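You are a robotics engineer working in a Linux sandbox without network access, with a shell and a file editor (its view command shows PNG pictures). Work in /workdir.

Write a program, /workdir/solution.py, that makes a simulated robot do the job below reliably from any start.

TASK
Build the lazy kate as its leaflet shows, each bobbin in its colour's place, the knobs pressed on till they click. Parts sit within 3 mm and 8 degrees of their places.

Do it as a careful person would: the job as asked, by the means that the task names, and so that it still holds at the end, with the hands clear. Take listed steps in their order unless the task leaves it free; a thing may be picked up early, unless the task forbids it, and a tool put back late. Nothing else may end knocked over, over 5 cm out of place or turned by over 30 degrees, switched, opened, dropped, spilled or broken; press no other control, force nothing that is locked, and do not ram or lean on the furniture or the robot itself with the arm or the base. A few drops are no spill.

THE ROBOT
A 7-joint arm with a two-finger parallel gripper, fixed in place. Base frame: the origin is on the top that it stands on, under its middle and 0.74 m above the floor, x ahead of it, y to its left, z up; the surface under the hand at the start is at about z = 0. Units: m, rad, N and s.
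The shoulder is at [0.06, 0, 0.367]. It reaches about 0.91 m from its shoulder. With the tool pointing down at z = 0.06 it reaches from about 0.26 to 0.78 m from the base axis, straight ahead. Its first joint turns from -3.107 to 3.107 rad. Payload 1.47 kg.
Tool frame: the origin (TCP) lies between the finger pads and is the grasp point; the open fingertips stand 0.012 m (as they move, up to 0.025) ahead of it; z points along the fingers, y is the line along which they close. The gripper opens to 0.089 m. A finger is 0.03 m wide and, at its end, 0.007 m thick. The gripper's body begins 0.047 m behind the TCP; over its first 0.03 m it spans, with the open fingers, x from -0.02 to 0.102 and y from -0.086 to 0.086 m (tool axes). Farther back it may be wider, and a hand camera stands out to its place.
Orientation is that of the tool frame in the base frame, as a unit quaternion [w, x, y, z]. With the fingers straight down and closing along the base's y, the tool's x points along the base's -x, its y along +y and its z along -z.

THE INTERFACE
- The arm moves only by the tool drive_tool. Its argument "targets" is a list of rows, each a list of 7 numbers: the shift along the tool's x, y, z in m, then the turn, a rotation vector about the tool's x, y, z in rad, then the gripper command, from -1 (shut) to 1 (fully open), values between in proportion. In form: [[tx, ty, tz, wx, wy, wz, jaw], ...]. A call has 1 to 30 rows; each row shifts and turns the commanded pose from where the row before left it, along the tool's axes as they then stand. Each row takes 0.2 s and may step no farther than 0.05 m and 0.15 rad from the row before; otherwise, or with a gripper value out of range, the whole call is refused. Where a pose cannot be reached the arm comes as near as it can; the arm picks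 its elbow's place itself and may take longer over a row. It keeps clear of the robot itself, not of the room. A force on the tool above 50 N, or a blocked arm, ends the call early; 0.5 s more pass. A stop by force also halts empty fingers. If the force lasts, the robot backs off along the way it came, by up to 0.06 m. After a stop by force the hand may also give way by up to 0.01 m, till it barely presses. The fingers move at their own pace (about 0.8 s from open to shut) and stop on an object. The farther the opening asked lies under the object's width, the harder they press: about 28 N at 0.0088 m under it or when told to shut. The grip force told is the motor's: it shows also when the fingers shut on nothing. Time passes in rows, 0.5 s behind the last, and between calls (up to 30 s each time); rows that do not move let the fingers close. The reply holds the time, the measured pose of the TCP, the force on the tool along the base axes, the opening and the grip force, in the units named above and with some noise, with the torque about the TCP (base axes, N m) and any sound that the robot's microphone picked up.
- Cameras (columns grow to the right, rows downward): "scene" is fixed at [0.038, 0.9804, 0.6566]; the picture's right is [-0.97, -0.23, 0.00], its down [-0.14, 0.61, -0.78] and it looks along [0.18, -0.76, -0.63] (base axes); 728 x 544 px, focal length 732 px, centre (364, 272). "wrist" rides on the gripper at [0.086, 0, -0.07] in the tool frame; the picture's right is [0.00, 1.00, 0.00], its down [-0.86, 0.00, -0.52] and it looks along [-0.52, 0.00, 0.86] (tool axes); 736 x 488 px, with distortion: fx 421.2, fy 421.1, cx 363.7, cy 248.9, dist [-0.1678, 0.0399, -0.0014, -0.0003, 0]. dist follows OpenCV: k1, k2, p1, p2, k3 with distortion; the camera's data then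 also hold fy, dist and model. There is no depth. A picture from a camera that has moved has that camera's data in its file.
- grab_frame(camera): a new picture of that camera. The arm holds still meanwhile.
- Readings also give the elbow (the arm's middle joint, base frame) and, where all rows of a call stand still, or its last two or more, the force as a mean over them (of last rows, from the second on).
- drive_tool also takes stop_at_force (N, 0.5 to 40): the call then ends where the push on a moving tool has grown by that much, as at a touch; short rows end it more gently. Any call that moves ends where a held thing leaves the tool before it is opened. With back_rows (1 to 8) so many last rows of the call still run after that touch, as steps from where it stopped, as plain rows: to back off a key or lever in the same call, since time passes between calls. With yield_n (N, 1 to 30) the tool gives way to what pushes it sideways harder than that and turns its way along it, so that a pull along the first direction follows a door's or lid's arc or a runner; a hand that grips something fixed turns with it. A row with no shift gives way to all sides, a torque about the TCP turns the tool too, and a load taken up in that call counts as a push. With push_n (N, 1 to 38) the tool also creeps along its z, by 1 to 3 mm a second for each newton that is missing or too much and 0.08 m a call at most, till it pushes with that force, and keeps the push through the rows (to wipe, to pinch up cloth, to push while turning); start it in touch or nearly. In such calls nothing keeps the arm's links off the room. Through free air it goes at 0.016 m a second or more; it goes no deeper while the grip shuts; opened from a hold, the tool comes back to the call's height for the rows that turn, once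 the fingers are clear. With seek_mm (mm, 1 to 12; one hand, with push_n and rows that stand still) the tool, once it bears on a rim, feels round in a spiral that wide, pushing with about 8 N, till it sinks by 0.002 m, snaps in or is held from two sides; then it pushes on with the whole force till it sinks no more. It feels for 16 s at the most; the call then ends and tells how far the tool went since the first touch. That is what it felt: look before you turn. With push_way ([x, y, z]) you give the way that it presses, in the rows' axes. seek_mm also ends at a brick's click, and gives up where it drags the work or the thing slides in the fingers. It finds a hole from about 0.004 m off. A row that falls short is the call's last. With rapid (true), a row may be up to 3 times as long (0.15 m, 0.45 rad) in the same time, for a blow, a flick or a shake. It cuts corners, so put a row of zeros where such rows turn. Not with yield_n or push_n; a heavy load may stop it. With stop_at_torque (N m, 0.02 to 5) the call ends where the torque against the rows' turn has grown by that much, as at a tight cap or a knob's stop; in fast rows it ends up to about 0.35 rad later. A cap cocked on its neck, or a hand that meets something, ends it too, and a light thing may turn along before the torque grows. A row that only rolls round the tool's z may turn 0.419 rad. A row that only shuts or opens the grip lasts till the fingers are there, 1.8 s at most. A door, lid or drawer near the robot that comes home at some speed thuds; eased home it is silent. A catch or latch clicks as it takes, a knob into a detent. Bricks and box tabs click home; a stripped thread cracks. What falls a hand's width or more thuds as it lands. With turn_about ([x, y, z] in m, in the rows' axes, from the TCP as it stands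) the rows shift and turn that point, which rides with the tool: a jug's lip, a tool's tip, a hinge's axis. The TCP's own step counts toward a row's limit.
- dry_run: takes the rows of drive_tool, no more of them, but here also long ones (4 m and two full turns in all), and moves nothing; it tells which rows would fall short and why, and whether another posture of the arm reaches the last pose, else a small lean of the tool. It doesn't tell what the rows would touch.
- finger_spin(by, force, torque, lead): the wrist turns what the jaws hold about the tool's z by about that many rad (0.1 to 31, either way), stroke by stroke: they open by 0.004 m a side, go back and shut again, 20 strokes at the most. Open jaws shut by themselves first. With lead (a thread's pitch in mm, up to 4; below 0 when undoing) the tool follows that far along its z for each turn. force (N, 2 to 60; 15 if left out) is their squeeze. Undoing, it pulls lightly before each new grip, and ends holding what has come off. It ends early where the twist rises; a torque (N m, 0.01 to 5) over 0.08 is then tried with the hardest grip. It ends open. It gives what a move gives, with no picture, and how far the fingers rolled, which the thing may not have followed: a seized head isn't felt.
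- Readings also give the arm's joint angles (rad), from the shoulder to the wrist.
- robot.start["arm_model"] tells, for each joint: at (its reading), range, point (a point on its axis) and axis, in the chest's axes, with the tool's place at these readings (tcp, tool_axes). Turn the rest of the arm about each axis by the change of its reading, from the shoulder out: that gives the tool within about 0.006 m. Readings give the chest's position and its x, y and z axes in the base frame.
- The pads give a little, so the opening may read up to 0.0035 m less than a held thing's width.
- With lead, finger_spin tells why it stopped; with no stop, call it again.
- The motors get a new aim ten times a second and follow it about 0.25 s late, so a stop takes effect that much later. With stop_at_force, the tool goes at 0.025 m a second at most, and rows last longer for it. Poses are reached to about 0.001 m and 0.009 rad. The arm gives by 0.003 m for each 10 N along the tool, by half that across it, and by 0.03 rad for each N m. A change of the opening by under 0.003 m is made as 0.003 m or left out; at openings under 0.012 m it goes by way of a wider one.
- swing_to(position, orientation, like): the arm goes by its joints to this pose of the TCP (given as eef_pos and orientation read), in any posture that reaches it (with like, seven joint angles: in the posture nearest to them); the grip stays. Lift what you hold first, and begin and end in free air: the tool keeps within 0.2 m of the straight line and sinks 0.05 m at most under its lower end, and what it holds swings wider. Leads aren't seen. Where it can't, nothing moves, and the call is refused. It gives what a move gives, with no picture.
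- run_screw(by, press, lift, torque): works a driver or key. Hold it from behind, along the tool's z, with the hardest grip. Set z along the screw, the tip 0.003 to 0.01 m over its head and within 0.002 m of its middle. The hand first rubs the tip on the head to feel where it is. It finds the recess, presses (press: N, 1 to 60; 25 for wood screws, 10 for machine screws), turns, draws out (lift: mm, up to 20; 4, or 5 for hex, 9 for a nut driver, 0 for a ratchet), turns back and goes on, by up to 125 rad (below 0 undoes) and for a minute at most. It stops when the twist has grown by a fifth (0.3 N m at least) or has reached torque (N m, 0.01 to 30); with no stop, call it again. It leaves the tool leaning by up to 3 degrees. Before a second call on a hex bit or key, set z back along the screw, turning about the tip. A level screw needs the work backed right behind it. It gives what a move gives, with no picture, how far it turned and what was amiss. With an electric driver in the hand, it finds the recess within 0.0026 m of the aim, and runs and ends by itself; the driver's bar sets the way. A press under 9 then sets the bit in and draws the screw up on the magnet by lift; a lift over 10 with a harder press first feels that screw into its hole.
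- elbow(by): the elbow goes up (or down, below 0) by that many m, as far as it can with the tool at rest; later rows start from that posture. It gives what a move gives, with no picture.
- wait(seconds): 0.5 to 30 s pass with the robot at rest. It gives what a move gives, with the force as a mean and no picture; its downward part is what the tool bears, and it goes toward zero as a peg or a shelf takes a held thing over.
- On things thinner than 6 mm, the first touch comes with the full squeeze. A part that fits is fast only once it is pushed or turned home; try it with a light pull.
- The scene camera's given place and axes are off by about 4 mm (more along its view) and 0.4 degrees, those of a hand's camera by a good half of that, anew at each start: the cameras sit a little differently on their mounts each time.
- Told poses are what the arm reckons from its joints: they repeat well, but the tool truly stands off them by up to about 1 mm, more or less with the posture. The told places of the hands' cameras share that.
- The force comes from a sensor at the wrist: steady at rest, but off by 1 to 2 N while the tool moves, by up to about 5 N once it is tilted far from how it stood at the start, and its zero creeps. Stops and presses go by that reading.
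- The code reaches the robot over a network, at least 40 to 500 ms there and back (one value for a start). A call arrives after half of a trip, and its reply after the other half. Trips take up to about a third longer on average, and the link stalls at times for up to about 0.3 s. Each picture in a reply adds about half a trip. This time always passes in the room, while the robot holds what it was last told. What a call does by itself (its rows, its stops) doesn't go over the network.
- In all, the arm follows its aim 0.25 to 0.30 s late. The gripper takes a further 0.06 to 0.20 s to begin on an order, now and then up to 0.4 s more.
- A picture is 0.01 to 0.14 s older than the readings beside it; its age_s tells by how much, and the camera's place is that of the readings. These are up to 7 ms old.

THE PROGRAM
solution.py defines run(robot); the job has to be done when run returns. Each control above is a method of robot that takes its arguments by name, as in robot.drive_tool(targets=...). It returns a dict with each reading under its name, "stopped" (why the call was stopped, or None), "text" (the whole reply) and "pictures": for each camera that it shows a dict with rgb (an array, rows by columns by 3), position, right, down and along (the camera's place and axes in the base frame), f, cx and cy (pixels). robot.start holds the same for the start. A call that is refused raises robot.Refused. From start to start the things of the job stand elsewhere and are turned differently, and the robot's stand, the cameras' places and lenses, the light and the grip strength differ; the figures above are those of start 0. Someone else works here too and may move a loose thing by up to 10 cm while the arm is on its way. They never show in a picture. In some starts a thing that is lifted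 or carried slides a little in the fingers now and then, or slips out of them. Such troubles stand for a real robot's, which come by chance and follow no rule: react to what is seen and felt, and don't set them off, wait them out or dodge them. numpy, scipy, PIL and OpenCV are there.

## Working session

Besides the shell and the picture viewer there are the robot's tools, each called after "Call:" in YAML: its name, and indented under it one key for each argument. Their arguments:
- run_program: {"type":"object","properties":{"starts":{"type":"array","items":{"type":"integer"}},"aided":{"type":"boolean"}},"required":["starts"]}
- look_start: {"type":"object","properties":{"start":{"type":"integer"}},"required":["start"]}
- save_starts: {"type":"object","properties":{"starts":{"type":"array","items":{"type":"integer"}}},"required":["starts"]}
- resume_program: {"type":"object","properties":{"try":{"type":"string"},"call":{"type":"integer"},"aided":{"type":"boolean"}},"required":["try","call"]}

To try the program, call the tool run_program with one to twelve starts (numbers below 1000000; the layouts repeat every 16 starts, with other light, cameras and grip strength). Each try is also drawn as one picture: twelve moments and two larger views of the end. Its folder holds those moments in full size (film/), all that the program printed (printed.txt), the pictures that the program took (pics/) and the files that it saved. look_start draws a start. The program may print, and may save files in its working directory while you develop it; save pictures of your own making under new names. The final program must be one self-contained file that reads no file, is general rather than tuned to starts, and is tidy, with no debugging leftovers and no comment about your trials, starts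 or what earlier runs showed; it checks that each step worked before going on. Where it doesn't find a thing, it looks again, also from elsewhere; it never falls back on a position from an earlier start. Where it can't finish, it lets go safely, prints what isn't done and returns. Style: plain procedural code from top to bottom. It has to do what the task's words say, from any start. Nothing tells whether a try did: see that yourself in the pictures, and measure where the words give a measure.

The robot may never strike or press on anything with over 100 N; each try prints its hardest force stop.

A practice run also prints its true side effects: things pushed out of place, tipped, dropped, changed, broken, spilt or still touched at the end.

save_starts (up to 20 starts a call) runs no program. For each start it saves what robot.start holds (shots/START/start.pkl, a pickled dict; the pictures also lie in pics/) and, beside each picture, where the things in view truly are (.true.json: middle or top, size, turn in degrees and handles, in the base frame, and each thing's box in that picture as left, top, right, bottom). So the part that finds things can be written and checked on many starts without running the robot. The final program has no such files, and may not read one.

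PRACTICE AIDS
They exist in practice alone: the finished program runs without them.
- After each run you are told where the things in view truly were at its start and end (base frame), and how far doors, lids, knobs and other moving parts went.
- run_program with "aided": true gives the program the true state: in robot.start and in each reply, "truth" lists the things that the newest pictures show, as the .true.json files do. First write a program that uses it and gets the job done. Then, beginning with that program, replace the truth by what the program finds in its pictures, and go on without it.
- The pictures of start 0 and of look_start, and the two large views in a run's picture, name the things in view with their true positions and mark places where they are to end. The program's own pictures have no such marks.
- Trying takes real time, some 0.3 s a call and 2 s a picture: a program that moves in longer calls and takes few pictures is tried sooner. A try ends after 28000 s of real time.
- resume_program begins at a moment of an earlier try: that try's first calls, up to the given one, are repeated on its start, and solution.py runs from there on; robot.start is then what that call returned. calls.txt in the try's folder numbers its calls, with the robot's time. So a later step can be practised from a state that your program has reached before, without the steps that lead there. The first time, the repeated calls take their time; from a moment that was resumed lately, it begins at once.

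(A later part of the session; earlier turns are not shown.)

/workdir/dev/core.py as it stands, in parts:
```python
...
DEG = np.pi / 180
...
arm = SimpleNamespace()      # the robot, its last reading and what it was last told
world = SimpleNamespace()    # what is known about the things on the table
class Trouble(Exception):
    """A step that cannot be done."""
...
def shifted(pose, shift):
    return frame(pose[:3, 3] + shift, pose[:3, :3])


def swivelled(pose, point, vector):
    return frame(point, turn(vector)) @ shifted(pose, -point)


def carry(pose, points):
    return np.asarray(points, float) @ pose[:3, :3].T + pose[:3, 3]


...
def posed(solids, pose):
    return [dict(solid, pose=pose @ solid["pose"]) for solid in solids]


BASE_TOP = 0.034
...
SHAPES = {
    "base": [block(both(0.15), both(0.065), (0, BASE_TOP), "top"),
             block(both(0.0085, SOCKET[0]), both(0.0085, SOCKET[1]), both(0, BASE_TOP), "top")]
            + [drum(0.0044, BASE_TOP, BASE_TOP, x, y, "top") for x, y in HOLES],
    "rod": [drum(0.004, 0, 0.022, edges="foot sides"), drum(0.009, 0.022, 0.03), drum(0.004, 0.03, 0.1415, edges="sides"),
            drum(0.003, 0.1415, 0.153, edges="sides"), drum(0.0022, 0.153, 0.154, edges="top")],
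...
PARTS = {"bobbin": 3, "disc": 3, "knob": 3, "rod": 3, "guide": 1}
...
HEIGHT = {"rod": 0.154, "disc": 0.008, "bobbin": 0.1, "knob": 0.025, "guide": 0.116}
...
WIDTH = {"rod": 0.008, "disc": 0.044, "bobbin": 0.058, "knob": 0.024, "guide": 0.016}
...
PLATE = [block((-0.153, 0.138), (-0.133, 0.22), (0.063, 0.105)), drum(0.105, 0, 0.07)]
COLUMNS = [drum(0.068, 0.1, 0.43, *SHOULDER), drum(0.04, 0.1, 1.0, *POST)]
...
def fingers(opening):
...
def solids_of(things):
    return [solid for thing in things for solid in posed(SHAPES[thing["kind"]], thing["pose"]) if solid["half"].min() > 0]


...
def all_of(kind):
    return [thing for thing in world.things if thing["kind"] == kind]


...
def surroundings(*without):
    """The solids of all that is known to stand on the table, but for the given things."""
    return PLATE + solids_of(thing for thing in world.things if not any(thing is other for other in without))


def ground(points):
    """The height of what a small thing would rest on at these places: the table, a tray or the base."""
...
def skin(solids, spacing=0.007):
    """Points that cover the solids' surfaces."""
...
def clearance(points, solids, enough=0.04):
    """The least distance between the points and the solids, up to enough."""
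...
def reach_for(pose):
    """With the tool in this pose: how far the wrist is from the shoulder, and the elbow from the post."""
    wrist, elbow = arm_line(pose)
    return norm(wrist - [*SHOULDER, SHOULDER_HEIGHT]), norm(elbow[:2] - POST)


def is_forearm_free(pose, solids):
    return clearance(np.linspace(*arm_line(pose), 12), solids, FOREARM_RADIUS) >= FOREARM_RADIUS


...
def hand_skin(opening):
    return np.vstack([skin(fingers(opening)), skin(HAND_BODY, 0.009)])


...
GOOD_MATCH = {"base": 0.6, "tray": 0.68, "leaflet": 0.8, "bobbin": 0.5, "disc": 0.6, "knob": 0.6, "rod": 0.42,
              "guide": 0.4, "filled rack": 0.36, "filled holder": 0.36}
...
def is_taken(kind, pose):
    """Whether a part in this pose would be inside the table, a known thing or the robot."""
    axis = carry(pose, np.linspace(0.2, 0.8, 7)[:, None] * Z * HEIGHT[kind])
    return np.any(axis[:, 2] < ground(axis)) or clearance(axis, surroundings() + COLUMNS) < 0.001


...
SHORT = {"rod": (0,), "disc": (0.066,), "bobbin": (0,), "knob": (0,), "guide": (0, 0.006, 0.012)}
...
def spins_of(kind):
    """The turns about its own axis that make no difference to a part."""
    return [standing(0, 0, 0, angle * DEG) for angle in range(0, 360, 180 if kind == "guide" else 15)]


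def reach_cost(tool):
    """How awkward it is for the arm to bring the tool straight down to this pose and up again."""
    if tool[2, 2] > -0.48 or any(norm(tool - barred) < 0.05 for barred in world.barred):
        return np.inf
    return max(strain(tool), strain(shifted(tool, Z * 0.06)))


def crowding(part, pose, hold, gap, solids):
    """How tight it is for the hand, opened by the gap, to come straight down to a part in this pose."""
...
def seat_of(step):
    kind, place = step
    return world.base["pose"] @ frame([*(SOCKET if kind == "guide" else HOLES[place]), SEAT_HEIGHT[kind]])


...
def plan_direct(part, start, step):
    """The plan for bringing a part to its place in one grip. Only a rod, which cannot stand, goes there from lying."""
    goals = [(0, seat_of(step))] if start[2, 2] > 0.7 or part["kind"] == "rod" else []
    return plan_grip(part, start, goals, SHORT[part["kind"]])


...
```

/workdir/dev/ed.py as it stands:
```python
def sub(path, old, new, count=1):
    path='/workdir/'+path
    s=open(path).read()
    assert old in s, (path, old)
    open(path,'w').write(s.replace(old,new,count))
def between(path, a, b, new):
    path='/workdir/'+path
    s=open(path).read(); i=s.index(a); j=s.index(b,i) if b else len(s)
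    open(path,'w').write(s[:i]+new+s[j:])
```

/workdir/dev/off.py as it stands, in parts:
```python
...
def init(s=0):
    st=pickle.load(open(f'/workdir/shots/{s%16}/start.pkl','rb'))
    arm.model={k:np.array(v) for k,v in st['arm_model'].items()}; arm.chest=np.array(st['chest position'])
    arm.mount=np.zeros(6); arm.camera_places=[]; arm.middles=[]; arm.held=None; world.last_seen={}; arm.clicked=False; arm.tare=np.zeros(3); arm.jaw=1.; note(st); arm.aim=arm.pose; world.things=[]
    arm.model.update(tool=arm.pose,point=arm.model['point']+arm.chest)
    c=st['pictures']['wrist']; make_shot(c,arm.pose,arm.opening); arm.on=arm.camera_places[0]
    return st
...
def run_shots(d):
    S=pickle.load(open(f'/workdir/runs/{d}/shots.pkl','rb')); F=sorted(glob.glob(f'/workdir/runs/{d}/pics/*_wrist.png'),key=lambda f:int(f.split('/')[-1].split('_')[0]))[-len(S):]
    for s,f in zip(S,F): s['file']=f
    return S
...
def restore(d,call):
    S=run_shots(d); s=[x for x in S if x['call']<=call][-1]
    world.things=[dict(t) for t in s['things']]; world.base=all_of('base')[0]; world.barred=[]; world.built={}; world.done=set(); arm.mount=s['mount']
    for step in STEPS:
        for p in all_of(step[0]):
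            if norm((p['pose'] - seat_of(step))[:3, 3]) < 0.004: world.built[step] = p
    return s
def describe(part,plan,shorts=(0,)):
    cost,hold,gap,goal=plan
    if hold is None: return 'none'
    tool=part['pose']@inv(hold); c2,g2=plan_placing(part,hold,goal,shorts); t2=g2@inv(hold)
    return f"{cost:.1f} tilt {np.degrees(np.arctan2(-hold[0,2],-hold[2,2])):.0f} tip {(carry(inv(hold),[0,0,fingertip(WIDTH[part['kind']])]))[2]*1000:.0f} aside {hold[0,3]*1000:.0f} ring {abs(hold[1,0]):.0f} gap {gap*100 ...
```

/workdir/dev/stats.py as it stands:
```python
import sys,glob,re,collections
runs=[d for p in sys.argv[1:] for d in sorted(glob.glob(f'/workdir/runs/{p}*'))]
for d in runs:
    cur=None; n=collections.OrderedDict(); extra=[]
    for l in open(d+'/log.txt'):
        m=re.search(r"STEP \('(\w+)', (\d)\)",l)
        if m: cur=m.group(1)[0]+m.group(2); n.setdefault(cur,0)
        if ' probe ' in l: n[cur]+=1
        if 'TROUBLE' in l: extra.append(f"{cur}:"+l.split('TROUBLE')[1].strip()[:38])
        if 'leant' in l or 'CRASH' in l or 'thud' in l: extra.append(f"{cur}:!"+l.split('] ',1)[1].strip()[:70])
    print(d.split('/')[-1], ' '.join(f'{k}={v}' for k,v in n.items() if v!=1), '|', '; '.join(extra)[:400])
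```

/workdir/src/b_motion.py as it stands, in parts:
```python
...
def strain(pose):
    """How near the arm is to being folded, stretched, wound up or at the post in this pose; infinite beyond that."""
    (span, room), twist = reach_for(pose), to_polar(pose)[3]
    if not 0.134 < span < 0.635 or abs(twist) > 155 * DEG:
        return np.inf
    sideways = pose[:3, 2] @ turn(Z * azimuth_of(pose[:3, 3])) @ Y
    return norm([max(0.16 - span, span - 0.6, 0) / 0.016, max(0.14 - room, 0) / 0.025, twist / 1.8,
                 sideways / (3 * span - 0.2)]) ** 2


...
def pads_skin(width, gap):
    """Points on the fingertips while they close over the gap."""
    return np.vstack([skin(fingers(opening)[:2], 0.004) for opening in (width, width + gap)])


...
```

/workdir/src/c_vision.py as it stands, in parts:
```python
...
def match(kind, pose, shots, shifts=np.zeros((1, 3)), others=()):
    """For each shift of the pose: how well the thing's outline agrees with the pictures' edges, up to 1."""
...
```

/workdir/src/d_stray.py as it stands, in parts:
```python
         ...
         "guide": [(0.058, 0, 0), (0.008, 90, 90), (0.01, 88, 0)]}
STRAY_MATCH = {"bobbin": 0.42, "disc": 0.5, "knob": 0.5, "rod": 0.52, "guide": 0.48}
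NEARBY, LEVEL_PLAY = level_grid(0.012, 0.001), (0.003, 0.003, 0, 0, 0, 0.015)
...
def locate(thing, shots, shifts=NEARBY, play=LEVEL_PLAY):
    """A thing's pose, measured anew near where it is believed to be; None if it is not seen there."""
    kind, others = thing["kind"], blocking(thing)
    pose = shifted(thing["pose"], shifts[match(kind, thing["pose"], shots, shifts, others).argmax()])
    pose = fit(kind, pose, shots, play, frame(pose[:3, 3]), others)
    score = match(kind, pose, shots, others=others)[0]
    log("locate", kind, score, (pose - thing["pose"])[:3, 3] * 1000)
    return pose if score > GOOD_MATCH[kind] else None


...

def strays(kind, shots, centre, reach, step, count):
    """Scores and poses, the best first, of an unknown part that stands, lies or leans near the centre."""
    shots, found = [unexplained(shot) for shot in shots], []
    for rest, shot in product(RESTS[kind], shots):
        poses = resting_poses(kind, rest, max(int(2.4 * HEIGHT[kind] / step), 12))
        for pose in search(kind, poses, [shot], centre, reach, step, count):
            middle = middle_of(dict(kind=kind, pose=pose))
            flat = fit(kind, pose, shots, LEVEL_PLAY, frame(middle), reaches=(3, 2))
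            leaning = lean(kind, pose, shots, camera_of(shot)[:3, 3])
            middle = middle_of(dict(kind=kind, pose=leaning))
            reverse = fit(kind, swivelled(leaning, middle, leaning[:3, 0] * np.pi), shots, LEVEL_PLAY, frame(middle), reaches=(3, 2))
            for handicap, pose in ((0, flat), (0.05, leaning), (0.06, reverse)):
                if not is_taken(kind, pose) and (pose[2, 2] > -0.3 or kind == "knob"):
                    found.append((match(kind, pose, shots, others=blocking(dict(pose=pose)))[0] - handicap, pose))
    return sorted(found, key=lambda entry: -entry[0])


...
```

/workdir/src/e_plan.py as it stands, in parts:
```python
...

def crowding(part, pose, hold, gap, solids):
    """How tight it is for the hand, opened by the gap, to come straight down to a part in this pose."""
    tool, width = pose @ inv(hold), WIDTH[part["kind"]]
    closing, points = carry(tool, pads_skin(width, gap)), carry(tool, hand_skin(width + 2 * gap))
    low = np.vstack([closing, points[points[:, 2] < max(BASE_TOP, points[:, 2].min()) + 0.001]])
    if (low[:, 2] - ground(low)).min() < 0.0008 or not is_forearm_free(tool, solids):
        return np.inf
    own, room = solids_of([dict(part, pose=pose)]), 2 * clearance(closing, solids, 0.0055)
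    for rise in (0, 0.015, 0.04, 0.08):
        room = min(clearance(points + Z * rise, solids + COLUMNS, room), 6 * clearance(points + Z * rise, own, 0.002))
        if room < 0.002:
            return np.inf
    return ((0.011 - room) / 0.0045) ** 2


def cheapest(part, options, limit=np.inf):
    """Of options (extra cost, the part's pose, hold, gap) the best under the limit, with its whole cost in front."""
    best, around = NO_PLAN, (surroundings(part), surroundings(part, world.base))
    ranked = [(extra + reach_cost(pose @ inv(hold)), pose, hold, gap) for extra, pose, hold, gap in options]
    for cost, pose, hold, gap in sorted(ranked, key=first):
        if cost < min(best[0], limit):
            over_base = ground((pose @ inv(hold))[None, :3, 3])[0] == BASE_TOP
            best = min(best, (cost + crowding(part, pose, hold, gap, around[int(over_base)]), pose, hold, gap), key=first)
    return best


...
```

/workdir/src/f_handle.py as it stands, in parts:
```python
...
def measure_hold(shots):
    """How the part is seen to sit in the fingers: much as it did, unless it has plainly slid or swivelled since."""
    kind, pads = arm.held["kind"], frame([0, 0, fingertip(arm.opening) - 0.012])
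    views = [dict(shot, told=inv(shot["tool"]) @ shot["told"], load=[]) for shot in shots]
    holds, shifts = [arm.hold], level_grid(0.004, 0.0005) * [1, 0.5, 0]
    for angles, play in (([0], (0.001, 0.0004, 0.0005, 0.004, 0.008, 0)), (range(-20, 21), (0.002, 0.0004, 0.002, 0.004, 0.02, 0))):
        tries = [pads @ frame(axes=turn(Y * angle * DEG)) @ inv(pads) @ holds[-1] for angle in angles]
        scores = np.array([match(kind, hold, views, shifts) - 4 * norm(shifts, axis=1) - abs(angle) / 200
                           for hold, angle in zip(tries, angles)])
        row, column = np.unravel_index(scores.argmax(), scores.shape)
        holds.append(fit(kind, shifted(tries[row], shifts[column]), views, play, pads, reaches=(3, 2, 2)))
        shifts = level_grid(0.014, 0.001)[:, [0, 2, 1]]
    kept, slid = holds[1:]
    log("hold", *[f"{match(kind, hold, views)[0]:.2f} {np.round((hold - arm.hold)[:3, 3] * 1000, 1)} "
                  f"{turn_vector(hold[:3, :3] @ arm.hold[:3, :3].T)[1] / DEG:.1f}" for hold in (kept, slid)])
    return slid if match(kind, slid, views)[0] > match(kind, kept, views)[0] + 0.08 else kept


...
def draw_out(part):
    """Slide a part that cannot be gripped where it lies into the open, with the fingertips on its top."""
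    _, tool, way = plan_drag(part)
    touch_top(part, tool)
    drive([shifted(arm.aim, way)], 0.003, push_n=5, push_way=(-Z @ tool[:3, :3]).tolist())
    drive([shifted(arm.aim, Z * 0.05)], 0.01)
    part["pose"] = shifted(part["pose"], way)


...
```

```bash
cd /workdir; cat > dev/t39.py <<'E'
from off import *
core.log=lambda *a:None
init(3); step=('guide',0)
S=run_shots('024_start71'); s=[x for x in S if x['call']>349][0]; real=s['hold']
restore('024_start71',343); part=all_of('guide')[0]
p=plan_direct(part,part['pose'],step); print(describe(part,p,SHORT['guide'])); print(np.round(p[1],4)); print(np.round(real,4))
for hold in (p[1],real):
  for sp in spins_of('guide'):
    for sh in SHORT['guide']:
        pose=shifted(seat_of(step)@sp,Z*sh); tool=pose@inv(hold); pts=carry(tool,hand_skin(.016+.008))
        if reach_cost(tool)<np.inf: print(sh,'%.1f'%reach_cost(tool),np.round(reach_for(tool),3),'crowd %.1f'%crowding(part,pose,hold,.004,surroundings(part,world.base)),'plate %.4f'%clearance(pts,PLATE),'things %.4f'%min(clearance(pts+Z*r,surroundings(part,world.base)[2:]) for r in (0,.015,.04,.08)),'col %.4f'%min(clearance(pts+Z*r,COLUMNS) for r in (0,.04,.08)),is_forearm_free(tool,surroundings(part)))
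  print()
E
python3 dev/t39.py;  awk '/STEP \(.guide/{f=1} f' runs/024_start76/log.txt | grep -v "settle\|aim\|refused" | cut -c1-200 | sed -n 1,24p
```

```text
10.0 tilt 15 tip 67 aside 24 ring 1 gap 9 | take tw 61 reach [0.503 0.288] rc 0.4 | put 5.5 tw 48 reach [0.14  0.225] rc 2.5 at [0.181 0.114 0.026]
[[-0.     -0.9659 -0.2588  0.0241]
 [-1.      0.      0.     -0.    ]
 [ 0.      0.2588 -0.9659  0.0877]
 [ 0.      0.      0.      1.    ]]
[[ 0.0047 -0.9656 -0.2598  0.0244]
 [-1.     -0.0052  0.001  -0.0015]
 [-0.0024  0.2598 -0.9657  0.0873]
 [ 0.      0.      0.      1.    ]]
0 2.5 [0.14  0.225] crowd inf plate 0.0204 things -0.0012 col 0.0400 True
0.006 2.5 [0.14  0.225] crowd inf plate 0.0204 things -0.0013 col 0.0400 True
0.012 2.5 [0.14  0.225] crowd 2.0 plate 0.0204 things 0.0047 col 0.0400 True

0 2.6 [0.14  0.225] crowd inf plate 0.0201 things -0.0016 col 0.0400 True
0.006 2.6 [0.14  0.225] crowd inf plate 0.0201 things -0.0017 col 0.0400 True
0.012 2.6 [0.14  0.224] crowd inf plate 0.0201 things 0.0043 col 0.0400 True

[321 685s] STEP ('guide', 0)
[321 685s] plan 7.63
[324 696s] locate guide 0.52 [0.17, -0.56, 0.0]
[336 717s] hold 0.70 [-2.7 -0.6 -0. ] -0.3 0.72 [-2.8 -0.7 -1.6] -1.5
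[336 717s] locate base 0.95 [0.05, 0.64, 0.0]
[340 728s] probe False [0.18, 0.38, -2.01]
[342 729s] hold 0.73 [-0.2 -0.7 -0. ] -0.2 0.73 [-0.2 -0.7 -0. ] -0.2
[345 735s] probe False [-0.88, -0.59, -2.09]
[347 736s] hold 0.69 [ 0.1 -0.6 -0.1] -0.0 0.70 [-0.9 -0.5  2.2] 0.8
[350 741s] probe False [0.62, 0.04, -2.0]
[352 742s] hold 0.66 [-0.2 -0.5 -0.1] -0.1 0.65 [ 0.6 -0.5 -2. ] -0.6
[355 748s] probe False [0.45, -0.19, -1.96]
[357 749s] hold 0.68 [ 0.  -0.4 -0.1] -0.1 0.67 [ 0.7 -0.4 -1.6] -0.5
[363 758s] hold 0.70 [-0.1 -0.2 -0. ] -0.0 0.71 [-1.9  0.2 -0.9] -1.3
[363 758s] locate base 0.94 [-0.08, 0.14, 0.0]
[368 769s] probe False [0.7, 0.15, -1.69]
[370 770s] hold 0.70 [-0.2 -0.3 -0.1] -0.1 0.69 [ 0.  -0.3 -0.6] -0.3
[373 776s] probe False [-1.25, 0.3, -2.57]
[375 777s] hold 0.73 [ 0.5 -0.6  0.2] 0.3 0.73 [ 0.5 -0.6  0.4] 0.3
[378 784s] probe True [-0.48, 0.28, -16.58]
[379 785s] down [-1.07, 0.55, -1.88]
[382 789s] locate guide 0.53 [-0.23, -0.57, -0.8]
[387 797s] locate bobbin 0.86 [-0.4, -0.66, 0.16]
[387 797s] locate bobbin 0.84 [-0.53, -0.64, 0.2]
```

```bash
cd /workdir; python3 - <<'E'
import sys; sys.path.insert(0,'dev')
from ed import *
between('src/e_plan.py','def crowding','def cheapest','''def crowding(part, pose, hold, gap, solids):
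    """How tight it is for the hand, opened by the gap, to come straight down to a part in this pose.

    A grip is chosen with room to spare, so that it still serves if the part sits a little otherwise in the fingers.
    """
    tool, width, held = pose @ inv(hold), WIDTH[part["kind"]], part is arm.held
    closing, points = carry(tool, pads_skin(width, gap)), carry(tool, hand_skin(width + 2 * gap))
    low = np.vstack([closing, points[points[:, 2] < max(BASE_TOP, points[:, 2].min()) + 0.001]])
    if (low[:, 2] - ground(low)).min() < (0 if held else 0.0008) or not is_forearm_free(tool, solids):
        return np.inf
    own, room = solids_of([dict(part, pose=pose)]), 2 * clearance(closing, solids, 0.0055)
    for rise in (0, 0.015, 0.04, 0.08):
        room = clearance(points + Z * rise, solids + COLUMNS, room)
        room = room if held else min(room, 6 * clearance(points + Z * rise, own, 0.002))
        if room < (0 if held else 0.002):
            return np.inf
    return ((0.011 - room) / 0.0045) ** 2


''')
sub('src/b_motion.py','''    if not 0.134 < span < 0.635 or abs(twist) > 155 * DEG:
        return np.inf
''','''    spare = 0 if arm.held else 0.002
    if not 0.132 + spare < span < 0.637 - spare or abs(twist) > 157 * DEG - 15 * spare:
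        return np.inf
''')
sub('src/d_stray.py','''    return pose if score > GOOD_MATCH[kind] else None
''','''    stayed = kind in PARTS and norm((pose - thing["pose"])[:3, 3]) < 0.003
    return pose if score > GOOD_MATCH[kind] * (0.7 if stayed else 1) else None
''')
sub('src/f_handle.py','''    return slid if match(kind, slid, views)[0] > match(kind, kept, views)[0] + 0.08 else kept
''','''    scores = [GOOD_MATCH[kind], match(kind, kept, views)[0], match(kind, slid, views)[0] - 0.08]
    return holds[np.argmax(scores)]
''')
sub('src/f_handle.py','''"""How the part is seen to sit in the fingers: much as it did, unless it has plainly slid or swivelled since."""''','''"""How the part sits in the fingers: as it did if it is not seen well, or nearly so, or plainly slid and swivelled."""''')
sub('src/d_stray.py','''                if not is_taken(kind, pose) and (pose[2, 2] > -0.3 or kind == "knob"):''','''                if not is_taken(kind, pose) and is_borne(kind, pose) and (pose[2, 2] > -0.3 or kind == "knob"):''')
sub('src/d_stray.py','''def strays(''','''def is_borne(kind, pose):
    """Whether a part in this pose would rest on something."""
    points = skin(posed(SHAPES[kind], pose))
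    return points[:, 2].min() < 0.008 or clearance(points, surroundings()) < 0.008


def strays(''')
sub('src/d_stray.py','"guide": 0.48}','"guide": 0.55}')
E
python3 dev/build.py debug; python3 dev/t39.py | tail -5; sed -n '/^def fetch/,/^def height/p' src/g_job.py
```

```text
0 2.6 [0.14  0.225] crowd inf plate 0.0201 things -0.0016 col 0.0400 True
0.006 2.6 [0.14  0.225] crowd inf plate 0.0201 things -0.0017 col 0.0400 True
0.012 2.6 [0.14  0.224] crowd inf plate 0.0201 things 0.0043 col 0.0400 True

def fetch(step):
    """Take the part for a step. One that lies badly for it is first stood up, laid anew or drawn into the open."""
    for _ in range(6):
        part = choose(step)
        cost, hold, gap, _ = plan_direct(part, part["pose"], step)
        log("plan", cost)
        if hold is not None:
            return take(part, hold, gap)
        cost, hold, gap, spot = plan_staging(part, step)
        log("stage", cost)
        if hold is None:
            draw_out(part)
        else:
            take(part, hold, gap)
            set_down(spot)
        verify(part, [snap()])
    raise Trouble(f"no grip on a {step[0]} was found")


def height_in_place(step, shots):
```

```bash
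cd /workdir; python3 - <<'E'
import sys; sys.path.insert(0,'dev')
from ed import *
sub('src/b_motion.py','''    spare = 0 if arm.held else 0.002
    if not 0.132 + spare < span < 0.637 - spare or abs(twist) > 157 * DEG - 15 * spare:
        return np.inf
''','''    shortest, longest, most_twist = (0.132, 0.637, 157) if arm.held else (0.134, 0.635, 155)
    if not shortest < span < longest or abs(twist) > most_twist * DEG:
        return np.inf
''')
sub('src/f_handle.py','''    """Slide a part that cannot be gripped where it lies into the open, with the fingertips on its top."""
''','''    """Slide a low part that cannot be gripped where it lies into the open, with the fingertips on its top."""
    if part["pose"][2, 2] * HEIGHT[part["kind"]] > 0.07:
        raise Trouble(f"the fingers cannot get at a {part['kind']}")
''')
E
python3 dev/build.py debug
```

```text
(no output)
```

Call:
run_program:
  starts: [93,87,85,90,95,88,91,94,84,109]
  aided: true

```text
start 93: the program ran to its end; ended at 941 s after 432 calls; force stops 0; side effects: none; picture: runs/025_start93/film.png
truly, at the start (base frame, m): kate base middle [0.479, 0.08, 0.017], turned -138.0 degrees; bobbin rod middle [0.381, -0.131, 0.087], turned -136.0 degrees; leather brake disc middle [0.353, -0.087, 0.01], turned -124.0 degrees; plying bobbin middle [0.698, 0.191, 0.056], turned -67.0 degrees; bobbin rod middle [0.331, -0.18, 0.087], turned -136.0 degrees; leather brake disc middle [0.287, -0.149, 0.01], turned 128.0 degrees; plying bobbin middle [0.723, 0.359, 0.056], turned -135.0 degrees; bobbin rod middle [0.28, -0.228, 0.087], turned -136.0 degrees; leather brake disc middle [0.223, -0.172, 0.01], turned -136.0 degrees; plying bobbin middle [0.66, 0.302, 0.056],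 turned -101.0 degrees; yarn guide middle [0.812, 0.28, 0.068], turned -135.0 degrees; rod knob middle [0.161, -0.138, 0.019], turned -175.0 degrees; rod knob middle [0.236, -0.065, 0.019], turned 55.0 degrees; rod knob middle [0.197, -0.093, 0.019], turned -166.0 degrees
truly, at the end (base frame, m): kate base middle [0.479, 0.08, 0.017], turned -138.0 degrees; plying bobbin middle [0.562, 0.13, 0.1], turned -68.0 degrees; plying bobbin middle [0.491, 0.067, 0.1], turned -152.0 degrees; plying bobbin middle [0.42, 0.002, 0.1], turned -134.0 degrees; yarn guide middle [0.45, 0.111, 0.072], turned 42.0 degrees; rod knob middle [0.421, 0.002, 0.167], turned -150.0 degrees; rod knob middle [0.561, 0.13, 0.167], turned 69.0 degrees; rod knob middle [0.491, 0.066, 0.167], turned -123.0 degrees; lazy kate leaflet middle [0.696, -0.085, 0.133], turned -134.0 degrees
The lazy kate is built.

start 87: the program ran to its end; ended at 775 s after 413 calls; force stops 0; side effects: none; picture: runs/025_start87/film.png
truly, at the start (base frame, m): kate base middle [0.225, 0.109, 0.017], turned -94.0 degrees; bobbin rod middle [0.322, -0.155, 0.087], turned -93.0 degrees; leather brake disc middle [0.242, -0.148, 0.01], turned -93.0 degrees; plying bobbin middle [0.285, 0.403, 0.056], turned 93.0 degrees; bobbin rod middle [0.317, -0.224, 0.087], turned -93.0 degrees; leather brake disc middle [0.238, -0.22, 0.01], turned -93.0 degrees; plying bobbin middle [0.265, 0.486, 0.056], turned -43.0 degrees; bobbin rod middle [0.313, -0.294, 0.087], turned -93.0 degrees; leather brake disc middle [0.233, -0.292, 0.01], turned -93.0 degrees; plying bobbin middle [0.18, 0.363, 0.056], turned -90.0 degrees; yarn guide middle [0.326, 0.475, 0.068], turned -90.0 degrees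; rod knob middle [0.167, -0.218, 0.019], turned -75.0 degrees; rod knob middle [0.394, -0.236, 0.013], turned 112.0 degrees; lazy kate leaflet middle [0.498, 0.118, 0.133], turned -89.0 degrees; lazy kate tray middle [0.25, 0.413, 0.015], turned -90.0 degrees
truly, at the end (base frame, m): kate base middle [0.225, 0.109, 0.017], turned -94.0 degrees; plying bobbin middle [0.25, 0.202, 0.1], turned 73.0 degrees; plying bobbin middle [0.244, 0.108, 0.1], turned -62.0 degrees; plying bobbin middle [0.235, 0.013, 0.1], turned -154.0 degrees; yarn guide middle [0.182, 0.112, 0.072], turned -94.0 degrees; rod knob middle [0.25, 0.203, 0.167], turned 41.0 degrees; rod knob middle [0.243, 0.108, 0.167], turned 137.0 degrees; rod knob middle [0.236, 0.013, 0.167], turned -104.0 degrees; lazy kate leaflet middle [0.498, 0.118, 0.133], turned -89.0 degrees; lazy kate tray middle [0.25, 0.413, 0.015], turned -90.0 degrees
The lazy kate is built.

start 85: the program ran to its end; ended at 613 s after 344 calls; force stops 0; side effects: none; picture: runs/025_start85/film.png
truly, at the start (base frame, m): kate base middle [0.289, 0.021, 0.017], turned -87.0 degrees; bobbin rod middle [0.382, -0.22, 0.087], turned -90.0 degrees; leather brake disc middle [0.302, -0.218, 0.01], turned -90.0 degrees; plying bobbin middle [0.383, 0.253, 0.056], turned -86.0 degrees; bobbin rod middle [0.382, -0.29, 0.087], turned -90.0 degrees; leather brake disc middle [0.302, -0.29, 0.01], turned -90.0 degrees; plying bobbin middle [0.261, 0.389, 0.056], turned -177.0 degrees; bobbin rod middle [0.382, -0.36, 0.087], turned -90.0 degrees; leather brake disc middle [0.302, -0.362, 0.01], turned -90.0 degrees; plying bobbin middle [0.243, 0.229, 0.056], turned 9.0 degrees; yarn guide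 middle [0.377, 0.372, 0.068], turned -90.0 degrees; rod knob middle [0.227, -0.225, 0.019], turned -90.0 degrees; rod knob middle [0.209, -0.31, 0.019], turned -119.0 degrees; rod knob middle [0.242, -0.386, 0.019], turned -113.0 degrees; lazy kate leaflet middle [0.553, 0.052, 0.133], turned -90.0 degrees; lazy kate tray middle [0.302, -0.29, 0.016], turned -90.0 degrees
truly, at the end (base frame, m): kate base middle [0.289, 0.021, 0.017], turned -87.0 degrees; plying bobbin middle [0.301, 0.116, 0.1], turned -113.0 degrees; plying bobbin middle [0.306, 0.022, 0.1], turned 127.0 degrees; plying bobbin middle [0.312, -0.072, 0.1], turned -48.0 degrees; yarn guide middle [0.246, 0.018, 0.072], turned -87.0 degrees; rod knob middle [0.302, 0.116, 0.167], turned -12.0 degrees; rod knob middle [0.307, 0.022, 0.167], turned -100.0 degrees; rod knob middle [0.312, -0.073, 0.167], turned -64.0 degrees; lazy kate leaflet middle [0.553, 0.052, 0.133], turned -90.0 degrees
The lazy kate is built.

start 90: the program ran to its end; ended at 814 s after 407 calls; force stops 0; side effects: none; picture: runs/025_start90/film.png
truly, at the start (base frame, m): kate base middle [0.283, 0.014, 0.017], turned -93.0 degrees; bobbin rod middle [0.382, -0.22, 0.087], turned -90.0 degrees; leather brake disc middle [0.302, -0.218, 0.01], turned -90.0 degrees; plying bobbin middle [0.36, 0.268, 0.056], turned 135.0 degrees; bobbin rod middle [0.382, -0.29, 0.087], turned -90.0 degrees; leather brake disc middle [0.302, -0.29, 0.01], turned -90.0 degrees; plying bobbin middle [0.306, 0.379, 0.056], turned 68.0 degrees; bobbin rod middle [0.382, -0.36, 0.087], turned -90.0 degrees; leather brake disc middle [0.302, -0.362, 0.01], turned -90.0 degrees; plying bobbin middle [0.24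, 0.252, 0.056], turned 112.0 degrees; yarn guide middle [0.378, 0.388, 0.068], turned -93.0 degrees; rod knob middle [0.238, -0.249, 0.019], turned -90.0 degrees; rod knob middle [0.255, -0.292, 0.019], turned -93.0 degrees; rod knob middle [0.203, -0.388, 0.019], turned 88.0 degrees; lazy kate tray middle [0.3, 0.33, 0.015], turned -93.0 degrees; lazy kate leaflet middle [0.547, 0.01, 0.133], turned -90.0 degrees
truly, at the end (base frame, m): kate base middle [0.283, 0.014, 0.017], turned -93.0 degrees; plying bobbin middle [0.307, 0.107, 0.1], turned 101.0 degrees; plying bobbin middle [0.3, 0.012, 0.1], turned 5.0 degrees; plying bobbin middle [0.295, -0.081, 0.1], turned 33.0 degrees; yarn guide middle [0.24, 0.016, 0.072], turned -93.0 degrees; rod knob middle [0.301, 0.012, 0.167], turned -33.0 degrees; rod knob middle [0.307, 0.107, 0.167], turned -8.0 degrees; rod knob middle [0.295, -0.082, 0.167], turned 71.0 degrees; lazy kate leaflet middle [0.547, 0.01, 0.133], turned -90.0 degrees
Trouble: a bobbin is not where it was.
The lazy kate is built.

start 95: the program ran to its end; ended at 681 s after 359 calls; force stops 0; side effects: none; picture: runs/025_start95/film.png
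truly, at the start (base frame, m): kate base middle [0.267, -0.001, 0.017], turned -94.0 degrees; bobbin rod middle [0.354, -0.222, 0.087], turned -90.0 degrees; leather brake disc middle [0.274, -0.22, 0.01], turned -90.0 degrees; plying bobbin middle [0.378, 0.32, 0.056], turned 80.0 degrees; bobbin rod middle [0.353, -0.292, 0.087], turned -90.0 degrees; leather brake disc middle [0.273, -0.292, 0.01], turned -90.0 degrees; plying bobbin middle [0.263, 0.397, 0.056], turned -161.0 degrees; bobbin rod middle [0.353, -0.362, 0.087], turned -90.0 degrees; leather brake disc middle [0.273, -0.364, 0.01], turned -90.0 degrees; plying bobbin middle [0.234, 0.26, 0.056], turned 100.0 degrees; yarn guide middle [0.352, 0.396, 0.068], turned -86.0 degrees; rod knob middle [0.199, -0.226, 0.019], turned -90.0 degrees; rod knob middle [0.214, -0.378, 0.019], turned 110.0 degrees; rod knob middle [0.189, -0.341, 0.019], turned 126.0 degrees; lazy kate tray middle [0.282, 0.328, 0.015], turned -86.0 degrees; lazy kate leaflet middle [0.55, 0.014, 0.133], turned -91.0 degrees
truly, at the end (base frame, m): kate base middle [0.267, -0.001, 0.017], turned -94.0 degrees; leather brake disc middle [0.285, -0.002, 0.046], turned -4.0 degrees; plying bobbin middle [0.29, 0.093, 0.1], turned 71.0 degrees; plying bobbin middle [0.285, -0.001, 0.1], turned 147.0 degrees; leather brake disc middle [0.278, -0.097, 0.046], turned -3.0 degrees; plying bobbin middle [0.278, -0.096, 0.1], turned 22.0 degrees; yarn guide middle [0.224, 0.002, 0.072], turned -94.0 degrees; rod knob middle [0.291, 0.093, 0.167], turned -4.0 degrees; rod knob middle [0.278, -0.097, 0.167], turned -179.0 degrees; rod knob middle [0.285, -0.002, 0.167], turned 167.0 degrees; lazy kate leaflet middle [0.55, 0.014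, 0.133], turned -91.0 degrees
The lazy kate is built.

start 88: the program ran to its end; ended at 655 s after 366 calls; force stops 0; side effects: none; picture: runs/025_start88/film.png
truly, at the start (base frame, m): kate base middle [0.282, 0.112, 0.017], turned -88.0 degrees; bobbin rod middle [0.382, -0.12, 0.087], turned -90.0 degrees; leather brake disc middle [0.302, -0.118, 0.01], turned -90.0 degrees; plying bobbin middle [0.319, 0.424, 0.056], turned -168.0 degrees; bobbin rod middle [0.382, -0.19, 0.087], turned -90.0 degrees; leather brake disc middle [0.302, -0.19, 0.01], turned -90.0 degrees; plying bobbin middle [0.223, 0.484, 0.056], turned -156.0 degrees; bobbin rod middle [0.382, -0.26, 0.087], turned -90.0 degrees; leather brake disc middle [0.302, -0.262, 0.01], turned -90.0 degrees; plying bobbin middle [0.207, 0.394, 0.056], turned -89.0 degrees; yarn guide middle [0.35, 0.509, 0.068], turned -89.0 degrees; rod knob middle [0.227, -0.125, 0.019], turned -90.0 degrees; rod knob middle [0.2, -0.207, 0.019], turned 52.0 degrees; rod knob middle [0.25, -0.259, 0.019], turned 82.0 degrees; lazy kate tray middle [0.276, 0.446, 0.015], turned -89.0 degrees
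truly, at the end (base frame, m): kate base middle [0.282, 0.112, 0.017], turned -88.0 degrees; plying bobbin middle [0.298, 0.207, 0.1], turned -177.0 degrees; plying bobbin middle [0.3, 0.112, 0.1], turned 162.0 degrees; plying bobbin middle [0.303, 0.018, 0.1], turned -162.0 degrees; yarn guide middle [0.24, 0.111, 0.072], turned -88.0 degrees; rod knob middle [0.3, 0.113, 0.167], turned -28.0 degrees; rod knob middle [0.304, 0.018, 0.167], turned 57.0 degrees; rod knob middle [0.297, 0.208, 0.167], turned -169.0 degrees; lazy kate leaflet middle [0.539, 0.158, 0.133], turned -92.0 degrees
The lazy kate is built.

start 91: the program ran to its end; ended at 809 s after 384 calls; force stops 0; side effects: none; picture: runs/025_start91/film.png
truly, at the start (base frame, m): kate base middle [0.3, -0.095, 0.017], turned -133.0 degrees; bobbin rod middle [0.179, -0.3, 0.087], turned -133.0 degrees; leather brake disc middle [0.122, -0.244, 0.01], turned -133.0 degrees; plying bobbin middle [0.589, 0.043, 0.056], turned 73.0 degrees; bobbin rod middle [0.132, -0.352, 0.087], turned -133.0 degrees; leather brake disc middle [0.079, -0.319, 0.01], turned 57.0 degrees; plying bobbin middle [0.551, 0.193, 0.056], turned 40.0 degrees; bobbin rod middle [0.084, -0.403, 0.087], turned -133.0 degrees; leather brake disc middle [0.024, -0.35, 0.01], turned -133.0 degrees; plying bobbin middle [0.489, 0.125, 0.056], turned -145.0 degrees; yarn guide middle [0.636, 0.103, 0.068], turned -135.0 degrees; rod knob middle [0.062, -0.198, 0.019], turned -133.0 degrees; rod knob middle [0.018, -0.246, 0.019], turned -133.0 degrees; rod knob middle [-0.025, -0.277, 0.019], turned -105.0 degrees; lazy kate leaflet middle [0.497, -0.274, 0.133], turned -135.0 degrees; lazy kate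 tray middle [0.073, -0.297, 0.016], turned -133.0 degrees
truly, at the end (base frame, m): kate base middle [0.3, -0.095, 0.017], turned -133.0 degrees; plying bobbin middle [0.377, -0.037, 0.1], turned 62.0 degrees; plying bobbin middle [0.312, -0.107, 0.1], turned -3.0 degrees; plying bobbin middle [0.248, -0.178, 0.1], turned 142.0 degrees; yarn guide middle [0.268, -0.066, 0.072], turned -132.0 degrees; rod knob middle [0.249, -0.178, 0.167], turned -86.0 degrees; rod knob middle [0.313, -0.108, 0.167], turned -55.0 degrees; rod knob middle [0.377, -0.037, 0.167], turned 18.0 degrees; lazy kate leaflet middle [0.497, -0.274, 0.133], turned -135.0 degrees; lazy kate tray middle [0.539, 0.112, 0.015], turned -135.0 degrees
The lazy kate is built.

start 94: the program ran to its end; ended at 683 s after 371 calls; force stops 0; side effects: none; picture: runs/025_start94/film.png
truly, at the start (base frame, m): kate base middle [0.337, -0.047, 0.017], turned -125.0 degrees; bobbin rod middle [0.245, -0.292, 0.087], turned -135.0 degrees; leather brake disc middle [0.19, -0.234, 0.01], turned -135.0 degrees; plying bobbin middle [0.603, 0.142, 0.056], turned 16.0 degrees; bobbin rod middle [0.196, -0.342, 0.087], turned -135.0 degrees; leather brake disc middle [0.149, -0.295, 0.01], turned 64.0 degrees; plying bobbin middle [0.561, 0.283, 0.056], turned 160.0 degrees; bobbin rod middle [0.147, -0.391, 0.087], turned -135.0 degrees; leather brake disc middle [0.089, -0.336, 0.01], turned -135.0 degrees; plying bobbin middle [0.505, 0.199, 0.056], turned 126.0 degrees; yarn guide middle [0.675, 0.171, 0.068], turned -131.0 degrees; rod knob middle [0.132, -0.186, 0.019], turned -135.0 degrees; rod knob middle [0.073, -0.268, 0.019], turned 105.0 degrees; lazy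 kate leaflet middle [0.545, -0.239, 0.133], turned -134.0 degrees; lazy kate tray middle [0.139, -0.285, 0.016], turned -135.0 degrees
truly, at the end (base frame, m): kate base middle [0.337, -0.047, 0.017], turned -125.0 degrees; plying bobbin middle [0.405, 0.02, 0.1], turned 11.0 degrees; plying bobbin middle [0.351, -0.058, 0.1], turned 125.0 degrees; plying bobbin middle [0.298, -0.134, 0.1], turned 62.0 degrees; yarn guide middle [0.302, -0.023, 0.072], turned -125.0 degrees; rod knob middle [0.352, -0.058, 0.167], turned -64.0 degrees; rod knob middle [0.298, -0.135, 0.167], turned 9.0 degrees; rod knob middle [0.406, 0.02, 0.167], turned -156.0 degrees; lazy kate leaflet middle [0.545, -0.239, 0.133], turned -134.0 degrees; lazy kate tray middle [0.578, 0.174, 0.015], turned -131.0 degrees
The lazy kate is built.

start 84: the program ran to its end; ended at 734 s after 374 calls; force stops 0; side effects: none; picture: runs/025_start84/film.png
truly, at the start (base frame, m): kate base middle [0.321, -0.075, 0.017], turned -132.0 degrees; bobbin rod middle [0.213, -0.316, 0.087], turned -134.0 degrees; leather brake disc middle [0.158, -0.259, 0.01], turned -134.0 degrees; plying bobbin middle [0.552, 0.084, 0.056], turned -23.0 degrees; bobbin rod middle [0.164, -0.366, 0.087], turned -134.0 degrees; leather brake disc middle [0.107, -0.31, 0.01], turned -134.0 degrees; plying bobbin middle [0.58, 0.194, 0.056], turned -69.0 degrees; bobbin rod middle [0.115, -0.416, 0.087], turned -134.0 degrees; leather brake disc middle [0.061, -0.373, 0.01], turned -68.0 degrees; plying bobbin middle [0.461, 0.183, 0.056], turned -54.0 degrees; yarn guide middle [0.642, 0.12, 0.068], turned -140.0 degrees; rod knob middle [0.021, -0.244, 0.019], turned 146.0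 degrees; rod knob middle [0.247, -0.371, 0.013], turned -168.0 degrees; rod knob middle [0.292, -0.295, 0.013], turned 62.0 degrees; lazy kate leaflet middle [0.502, -0.277, 0.133], turned -136.0 degrees; lazy kate tray middle [0.546, 0.138, 0.015], turned -140.0 degrees
truly, at the end (base frame, m): kate base middle [0.321, -0.075, 0.017], turned -132.0 degrees; plying bobbin middle [0.397, -0.017, 0.1], turned -35.0 degrees; plying bobbin middle [0.333, -0.088, 0.1], turned -96.0 degrees; plying bobbin middle [0.27, -0.157, 0.1], turned -126.0 degrees; yarn guide middle [0.289, -0.046, 0.072], turned -132.0 degrees; rod knob middle [0.398, -0.017, 0.167], turned -165.0 degrees; rod knob middle [0.27, -0.158, 0.167], turned -166.0 degrees; rod knob middle [0.334, -0.087, 0.167], turned 155.0 degrees; lazy kate leaflet middle [0.502, -0.277, 0.133], turned -136.0 degrees; lazy kate tray middle [0.546, 0.138, 0.015], turned -140.0 degrees
The lazy kate is built.

start 109: the program ran to its end; ended at 822 s after 388 calls; force stops 0; side effects: none; picture: runs/025_start109/film.png
truly, at the start (base frame, m): kate base middle [0.479, 0.08, 0.017], turned -138.0 degrees; bobbin rod middle [0.381, -0.131, 0.087], turned -136.0 degrees; leather brake disc middle [0.353, -0.087, 0.01], turned -124.0 degrees; plying bobbin middle [0.698, 0.191, 0.056], turned -67.0 degrees; bobbin rod middle [0.331, -0.18, 0.087], turned -136.0 degrees; leather brake disc middle [0.287, -0.149, 0.01], turned 128.0 degrees; plying bobbin middle [0.723, 0.359, 0.056], turned -135.0 degrees; leather brake disc middle [0.223, -0.172, 0.01], turned -136.0 degrees; plying bobbin middle [0.66, 0.302, 0.056], turned -101.0 degrees; yarn guide middle [0.812, 0.28, 0.068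], turned -135.0 degrees; rod knob middle [0.161, -0.138, 0.019], turned -175.0 degrees; rod knob middle [0.236, -0.065, 0.019], turned 55.0 degrees; rod knob middle [0.197, -0.093, 0.019], turned -166.0 degrees; lazy kate tray middle [0.715, 0.289, 0.015], turned -135.0 degrees; lazy kate leaflet middle [0.696, -0.085, 0.133], turned -134.0 degrees
truly, at the end (base frame, m): kate base middle [0.479, 0.08, 0.017], turned -138.0 degrees; plying bobbin middle [0.561, 0.131, 0.1], turned -69.0 degrees; plying bobbin middle [0.491, 0.067, 0.1], turned -153.0 degrees; plying bobbin middle [0.42, 0.002, 0.1], turned -134.0 degrees; yarn guide middle [0.45, 0.112, 0.072], turned -138.0 degrees; rod knob middle [0.421, 0.002, 0.167], turned -148.0 degrees; rod knob middle [0.561, 0.13, 0.167], turned 69.0 degrees; rod knob middle [0.491, 0.066, 0.167], turned -124.0 degrees; lazy kate leaflet middle [0.696, -0.085, 0.133], turned -134.0 degrees
The lazy kate is built.
```

```bash
cd /workdir; python3 dev/stats.py 025; for f in runs/01[0-7]*/log.txt runs/02[45]*/log.txt; do grep -q SLIPPER $f && continue; grep -H -B3 "slipped" $f | grep "slipped\|left the\|thud" | cut -c1-190; done | head -40
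```

```text
025_start109  | 
025_start84 k0=3 g0=2 | 
025_start85 k0=2 g0=2 | 
025_start87 r2=7 | 
025_start88 k1=2 | 
025_start90 k2=2 | b0:a bobbin is not where it was
025_start91 k1=2 g0=4 | 
025_start93 k0=2 k2=3 g0=5 | 
025_start94 k0=2 k1=2 k2=2 | 
025_start95 k0=2 g0=3 | 
runs/013_start36/log.txt-[231 463s]   ! swing_to {'heard': 'thud'}
runs/013_start36/log.txt:[231 465s] TROUBLE a bobbin slipped out of the fingers
runs/013_start38/log.txt:[174 399s] TROUBLE a disc slipped out of the fingers
runs/013_start40/log.txt-[236 437s]   ! drive_tool {'stopped in row 4': 'the held thing left the tool; the commanded pose is now the measured one'}
runs/013_start40/log.txt:[236 439s] TROUBLE a disc slipped out of the fingers
runs/016_start34/log.txt:[199 400s] TROUBLE a bobbin slipped out of the fingers
runs/016_start36/log.txt:[220 423s] TROUBLE a bobbin slipped out of the fingers
runs/024_start61/log.txt-[184 372s]   ! drive_tool {'stopped in row 4': 'the held thing left the tool; the commanded pose is now the measured one'}
runs/024_start61/log.txt:[184 374s] TROUBLE a disc slipped out of the fingers
runs/024_start77/log.txt:[302 603s] TROUBLE a bobbin slipped out of the fingers
```

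```bash
cd /workdir; for x in "024_start61 178 184" "024_start77 296 302" "016_start34 193 199" "016_start36 214 220" "013_start38 168 174" "013_start40 230 236" "013_start36 225 231"; do set -- $x; echo "== $1"; sed -n "$2,$3p" runs/$1/calls.txt | tr '\n' ';'; echo; grep -A14 "slipped" runs/$1/log.txt | grep -v "locate \(tray\|base\|knob\|guide\|rod\)" | cut -c1-130 | head -9; grep -B6 "slipped" runs/$1/log.txt | grep "STEP\|hold" | cut -c1-100; done; grep -A26 "STEP ('rod', 2)" runs/025_start87/log.txt | grep -v "aim\|settle" | cut -c1-120
```

```text
== 024_start61
178 365.8 s grab_frame;179 366.8 s drive_tool;180 368.7 s drive_tool;181 369.8 s drive_tool;182 370.8 s drive_tool;183 372.4 s drive_tool;184 374.1 s drive_tool;
[184 374s] TROUBLE a disc slipped out of the fingers
[205 410s] locate bobbin 0.81 [-0.03, 0.15, 0.0]
[205 410s] locate bobbin 0.81 [0.16, 0.22, 0.0]
[205 410s] locate bobbin 0.80 [-0.02, 0.05, 0.0]
[205 410s] locate disc 0.89 [0.42, -0.04, 0.0]
[205 410s] STEP ('disc', 2)
[205 410s] plan 5.27
[209 430s] locate disc 0.97 [-0.28, -0.02, 0.0]
[174 347s] STEP ('disc', 2)
== 024_start77
296 593.2 s drive_tool;297 595.8 s drive_tool;298 596.8 s drive_tool;299 597.9 s drive_tool;300 599.5 s drive_tool;301 601.0 s drive_tool;302 602.6 s swing_to;
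[302 603s] TROUBLE a bobbin slipped out of the fingers
[323 640s] locate bobbin 0.30 [-9.24, -14.0, 0.0]
[329 652s] locate bobbin 0.14 [-9.79, -11.71, 0.0]
[335 659s] STEP ('bobbin', 2)
[347 711s] stray bobbin 0.74 [648.37, 279.2, 56.0] [0.70/0 0.70/0 0.70/0 0.66/0 0.66/0 0.66/0]
[359 787s] stray guide 0.43 [597.87, 181.62, 10.0] [0.30/88 0.29/88 0.29/90 0.25/90 0.22/88 0.22/70]
[365 823s] stray guide 0.41 [952.79, 478.59, 87.12] [0.38/95 0.34/7 0.33/85 0.29/13 0.27/0 0.23/0]
[293 589s] STEP ('bobbin', 2)
== 016_start34
193 390.0 s drive_tool;194 392.7 s drive_tool;195 393.8 s drive_tool;196 394.9 s drive_tool;197 396.9 s drive_tool;198 398.4 s drive_tool;199 399.5 s swing_to;
[199 400s] TROUBLE a bobbin slipped out of the fingers
[220 441s] locate bobbin 0.74 [0.01, 0.11, 0.0]
[220 441s] locate bobbin 0.74 [-0.78, -1.11, 0.0]
[220 441s] locate bobbin 0.78 [-0.03, 0.02, 0.0]
[220 441s] STEP ('bobbin', 0)
[220 441s] plan 0.01
[223 448s] locate bobbin 0.68 [-0.25, 0.1, 0.0]
[226 454s]   settle [-0.25, -0.11, -0.37] [-0.25, -0.07, -0.37]
[189 383s] STEP ('bobbin', 0)
== 016_start36
214 412.5 s grab_frame;215 414.4 s drive_tool;216 417.1 s drive_tool;217 418.3 s drive_tool;218 420.0 s drive_tool;219 421.5 s drive_tool;220 423.2 s swing_to;
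[220 423s] TROUBLE a bobbin slipped out of the fingers
[241 469s] locate bobbin 0.81 [0.01, 0.22, 0.0]
[241 469s] locate bobbin 0.75 [-8.25, -7.74, 0.0]
[241 469s] locate bobbin 0.79 [-0.16, 0.16, 0.0]
[241 469s] STEP ('bobbin', 0)
[241 469s] plan 0.01
[244 476s] locate bobbin 0.68 [-0.19, -0.24, 0.0]
[247 482s]   settle [-0.1, -0.06, -0.47] [-0.01, -0.09, -0.47]
[211 407s] STEP ('bobbin', 0)
== 013_start38
168 384.3 s drive_tool;169 386.3 s drive_tool;170 387.6 s drive_tool;171 393.9 s drive_tool;172 395.6 s drive_tool;173 397.1 s drive_tool;174 398.9 s swing_to;
[174 399s] TROUBLE a disc slipped out of the fingers
[176 403s] STEP ('disc', 2)
[182 417s] candidates disc [0.28 0.30 0.21 0.20 0.20 0.23 0.18]
[188 432s] candidates disc [0.40 0.39 0.32]
[194 451s] candidates disc [0.27 0.28]
[201 471s] candidates disc [0.38 0.27 0.29 0.28 0.29 0.28]
[207 486s] candidates disc [0.48 0.43 0.37 0.33]
[207 486s] TROUBLE a disc was not found
[209 493s] STEP ('disc', 2)
[161 366s] STEP ('disc', 2)
== 013_start40
230 430.4 s grab_frame;231 431.5 s drive_tool;232 433.4 s drive_tool;233 434.6 s drive_tool;234 435.7 s drive_tool;235 437.4 s drive_tool;236 439.1 s drive_tool;
[236 439s] TROUBLE a disc slipped out of the fingers
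[238 443s] STEP ('disc', 2)
[244 457s] candidates disc [0.92 0.30 0.28 0.22 0.18]
[244 457s] plan 2.19
[248 471s] locate disc 0.04 [8.01, -8.94, 0.0]
[248 471s] TROUBLE a disc is not where it was
[250 475s] STEP ('disc', 2)
[256 489s] candidates disc [0.92 0.28 0.26 0.20]
[256 489s] plan 0.01
[226 421s] STEP ('disc', 2)
== 013_start36
225 454.2 s drive_tool;226 456.9 s drive_tool;227 458.1 s drive_tool;228 459.2 s drive_tool;229 461.2 s drive_tool;230 462.7 s drive_tool;231 464.8 s swing_to;
[231 465s] TROUBLE a bobbin slipped out of the fingers
[233 468s] STEP ('bobbin', 2)
[239 480s] candidates bobbin [0.21 0.20 0.18 0.20 0.18]
[245 495s] candidates bobbin [0.23 0.19]
[251 511s] candidates bobbin [0.22 0.24 0.21]
[258 532s] candidates bobbin [0.21 0.21]
[264 548s] candidates bobbin [0.31 0.28 0.24 0.22]
[264 548s] TROUBLE a bobbin was not found
[266 557s] STEP ('bobbin', 2)
[221 448s] STEP ('bobbin', 2)
[99 249s] STEP ('rod', 2)
[99 249s] plan 1.88
[102 255s] locate rod 0.73 [-0.26, 0.38, 0.0]
[113 271s] hold 0.77 [ 0.2 -0.   0.2] -0.4 0.76 [-0.6  0.   2.6] -1.0
[113 271s] locate base 0.95 [0.15, 0.48, 0.0]
[117 280s] probe False [-0.34, 0.18, -2.54]
[119 281s] hold 0.74 [-0.6  0.2  0.1] -0.2 0.73 [-0.7  0.2  0.5] -0.1
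[122 286s] probe False [1.24, -0.93, -1.71]
[124 286s] hold 0.75 [-0.6  0.1  0.1] -0.3 0.79 [ 1.7  0.1 -2.3] 2.0
[127 291s] probe False [1.14, 0.11, -1.67]
[129 292s] hold 0.72 [-0.9 -0.   0.1] -0.3 0.74 [ 1.3 -0.1 -2.9] 1.2
[132 297s] probe False [1.34, -0.81, -1.63]
[134 298s] hold 0.71 [-0.8 -0.1  0.1] -0.3 0.74 [ 1.3 -0.1 -1.8] 2.7
```

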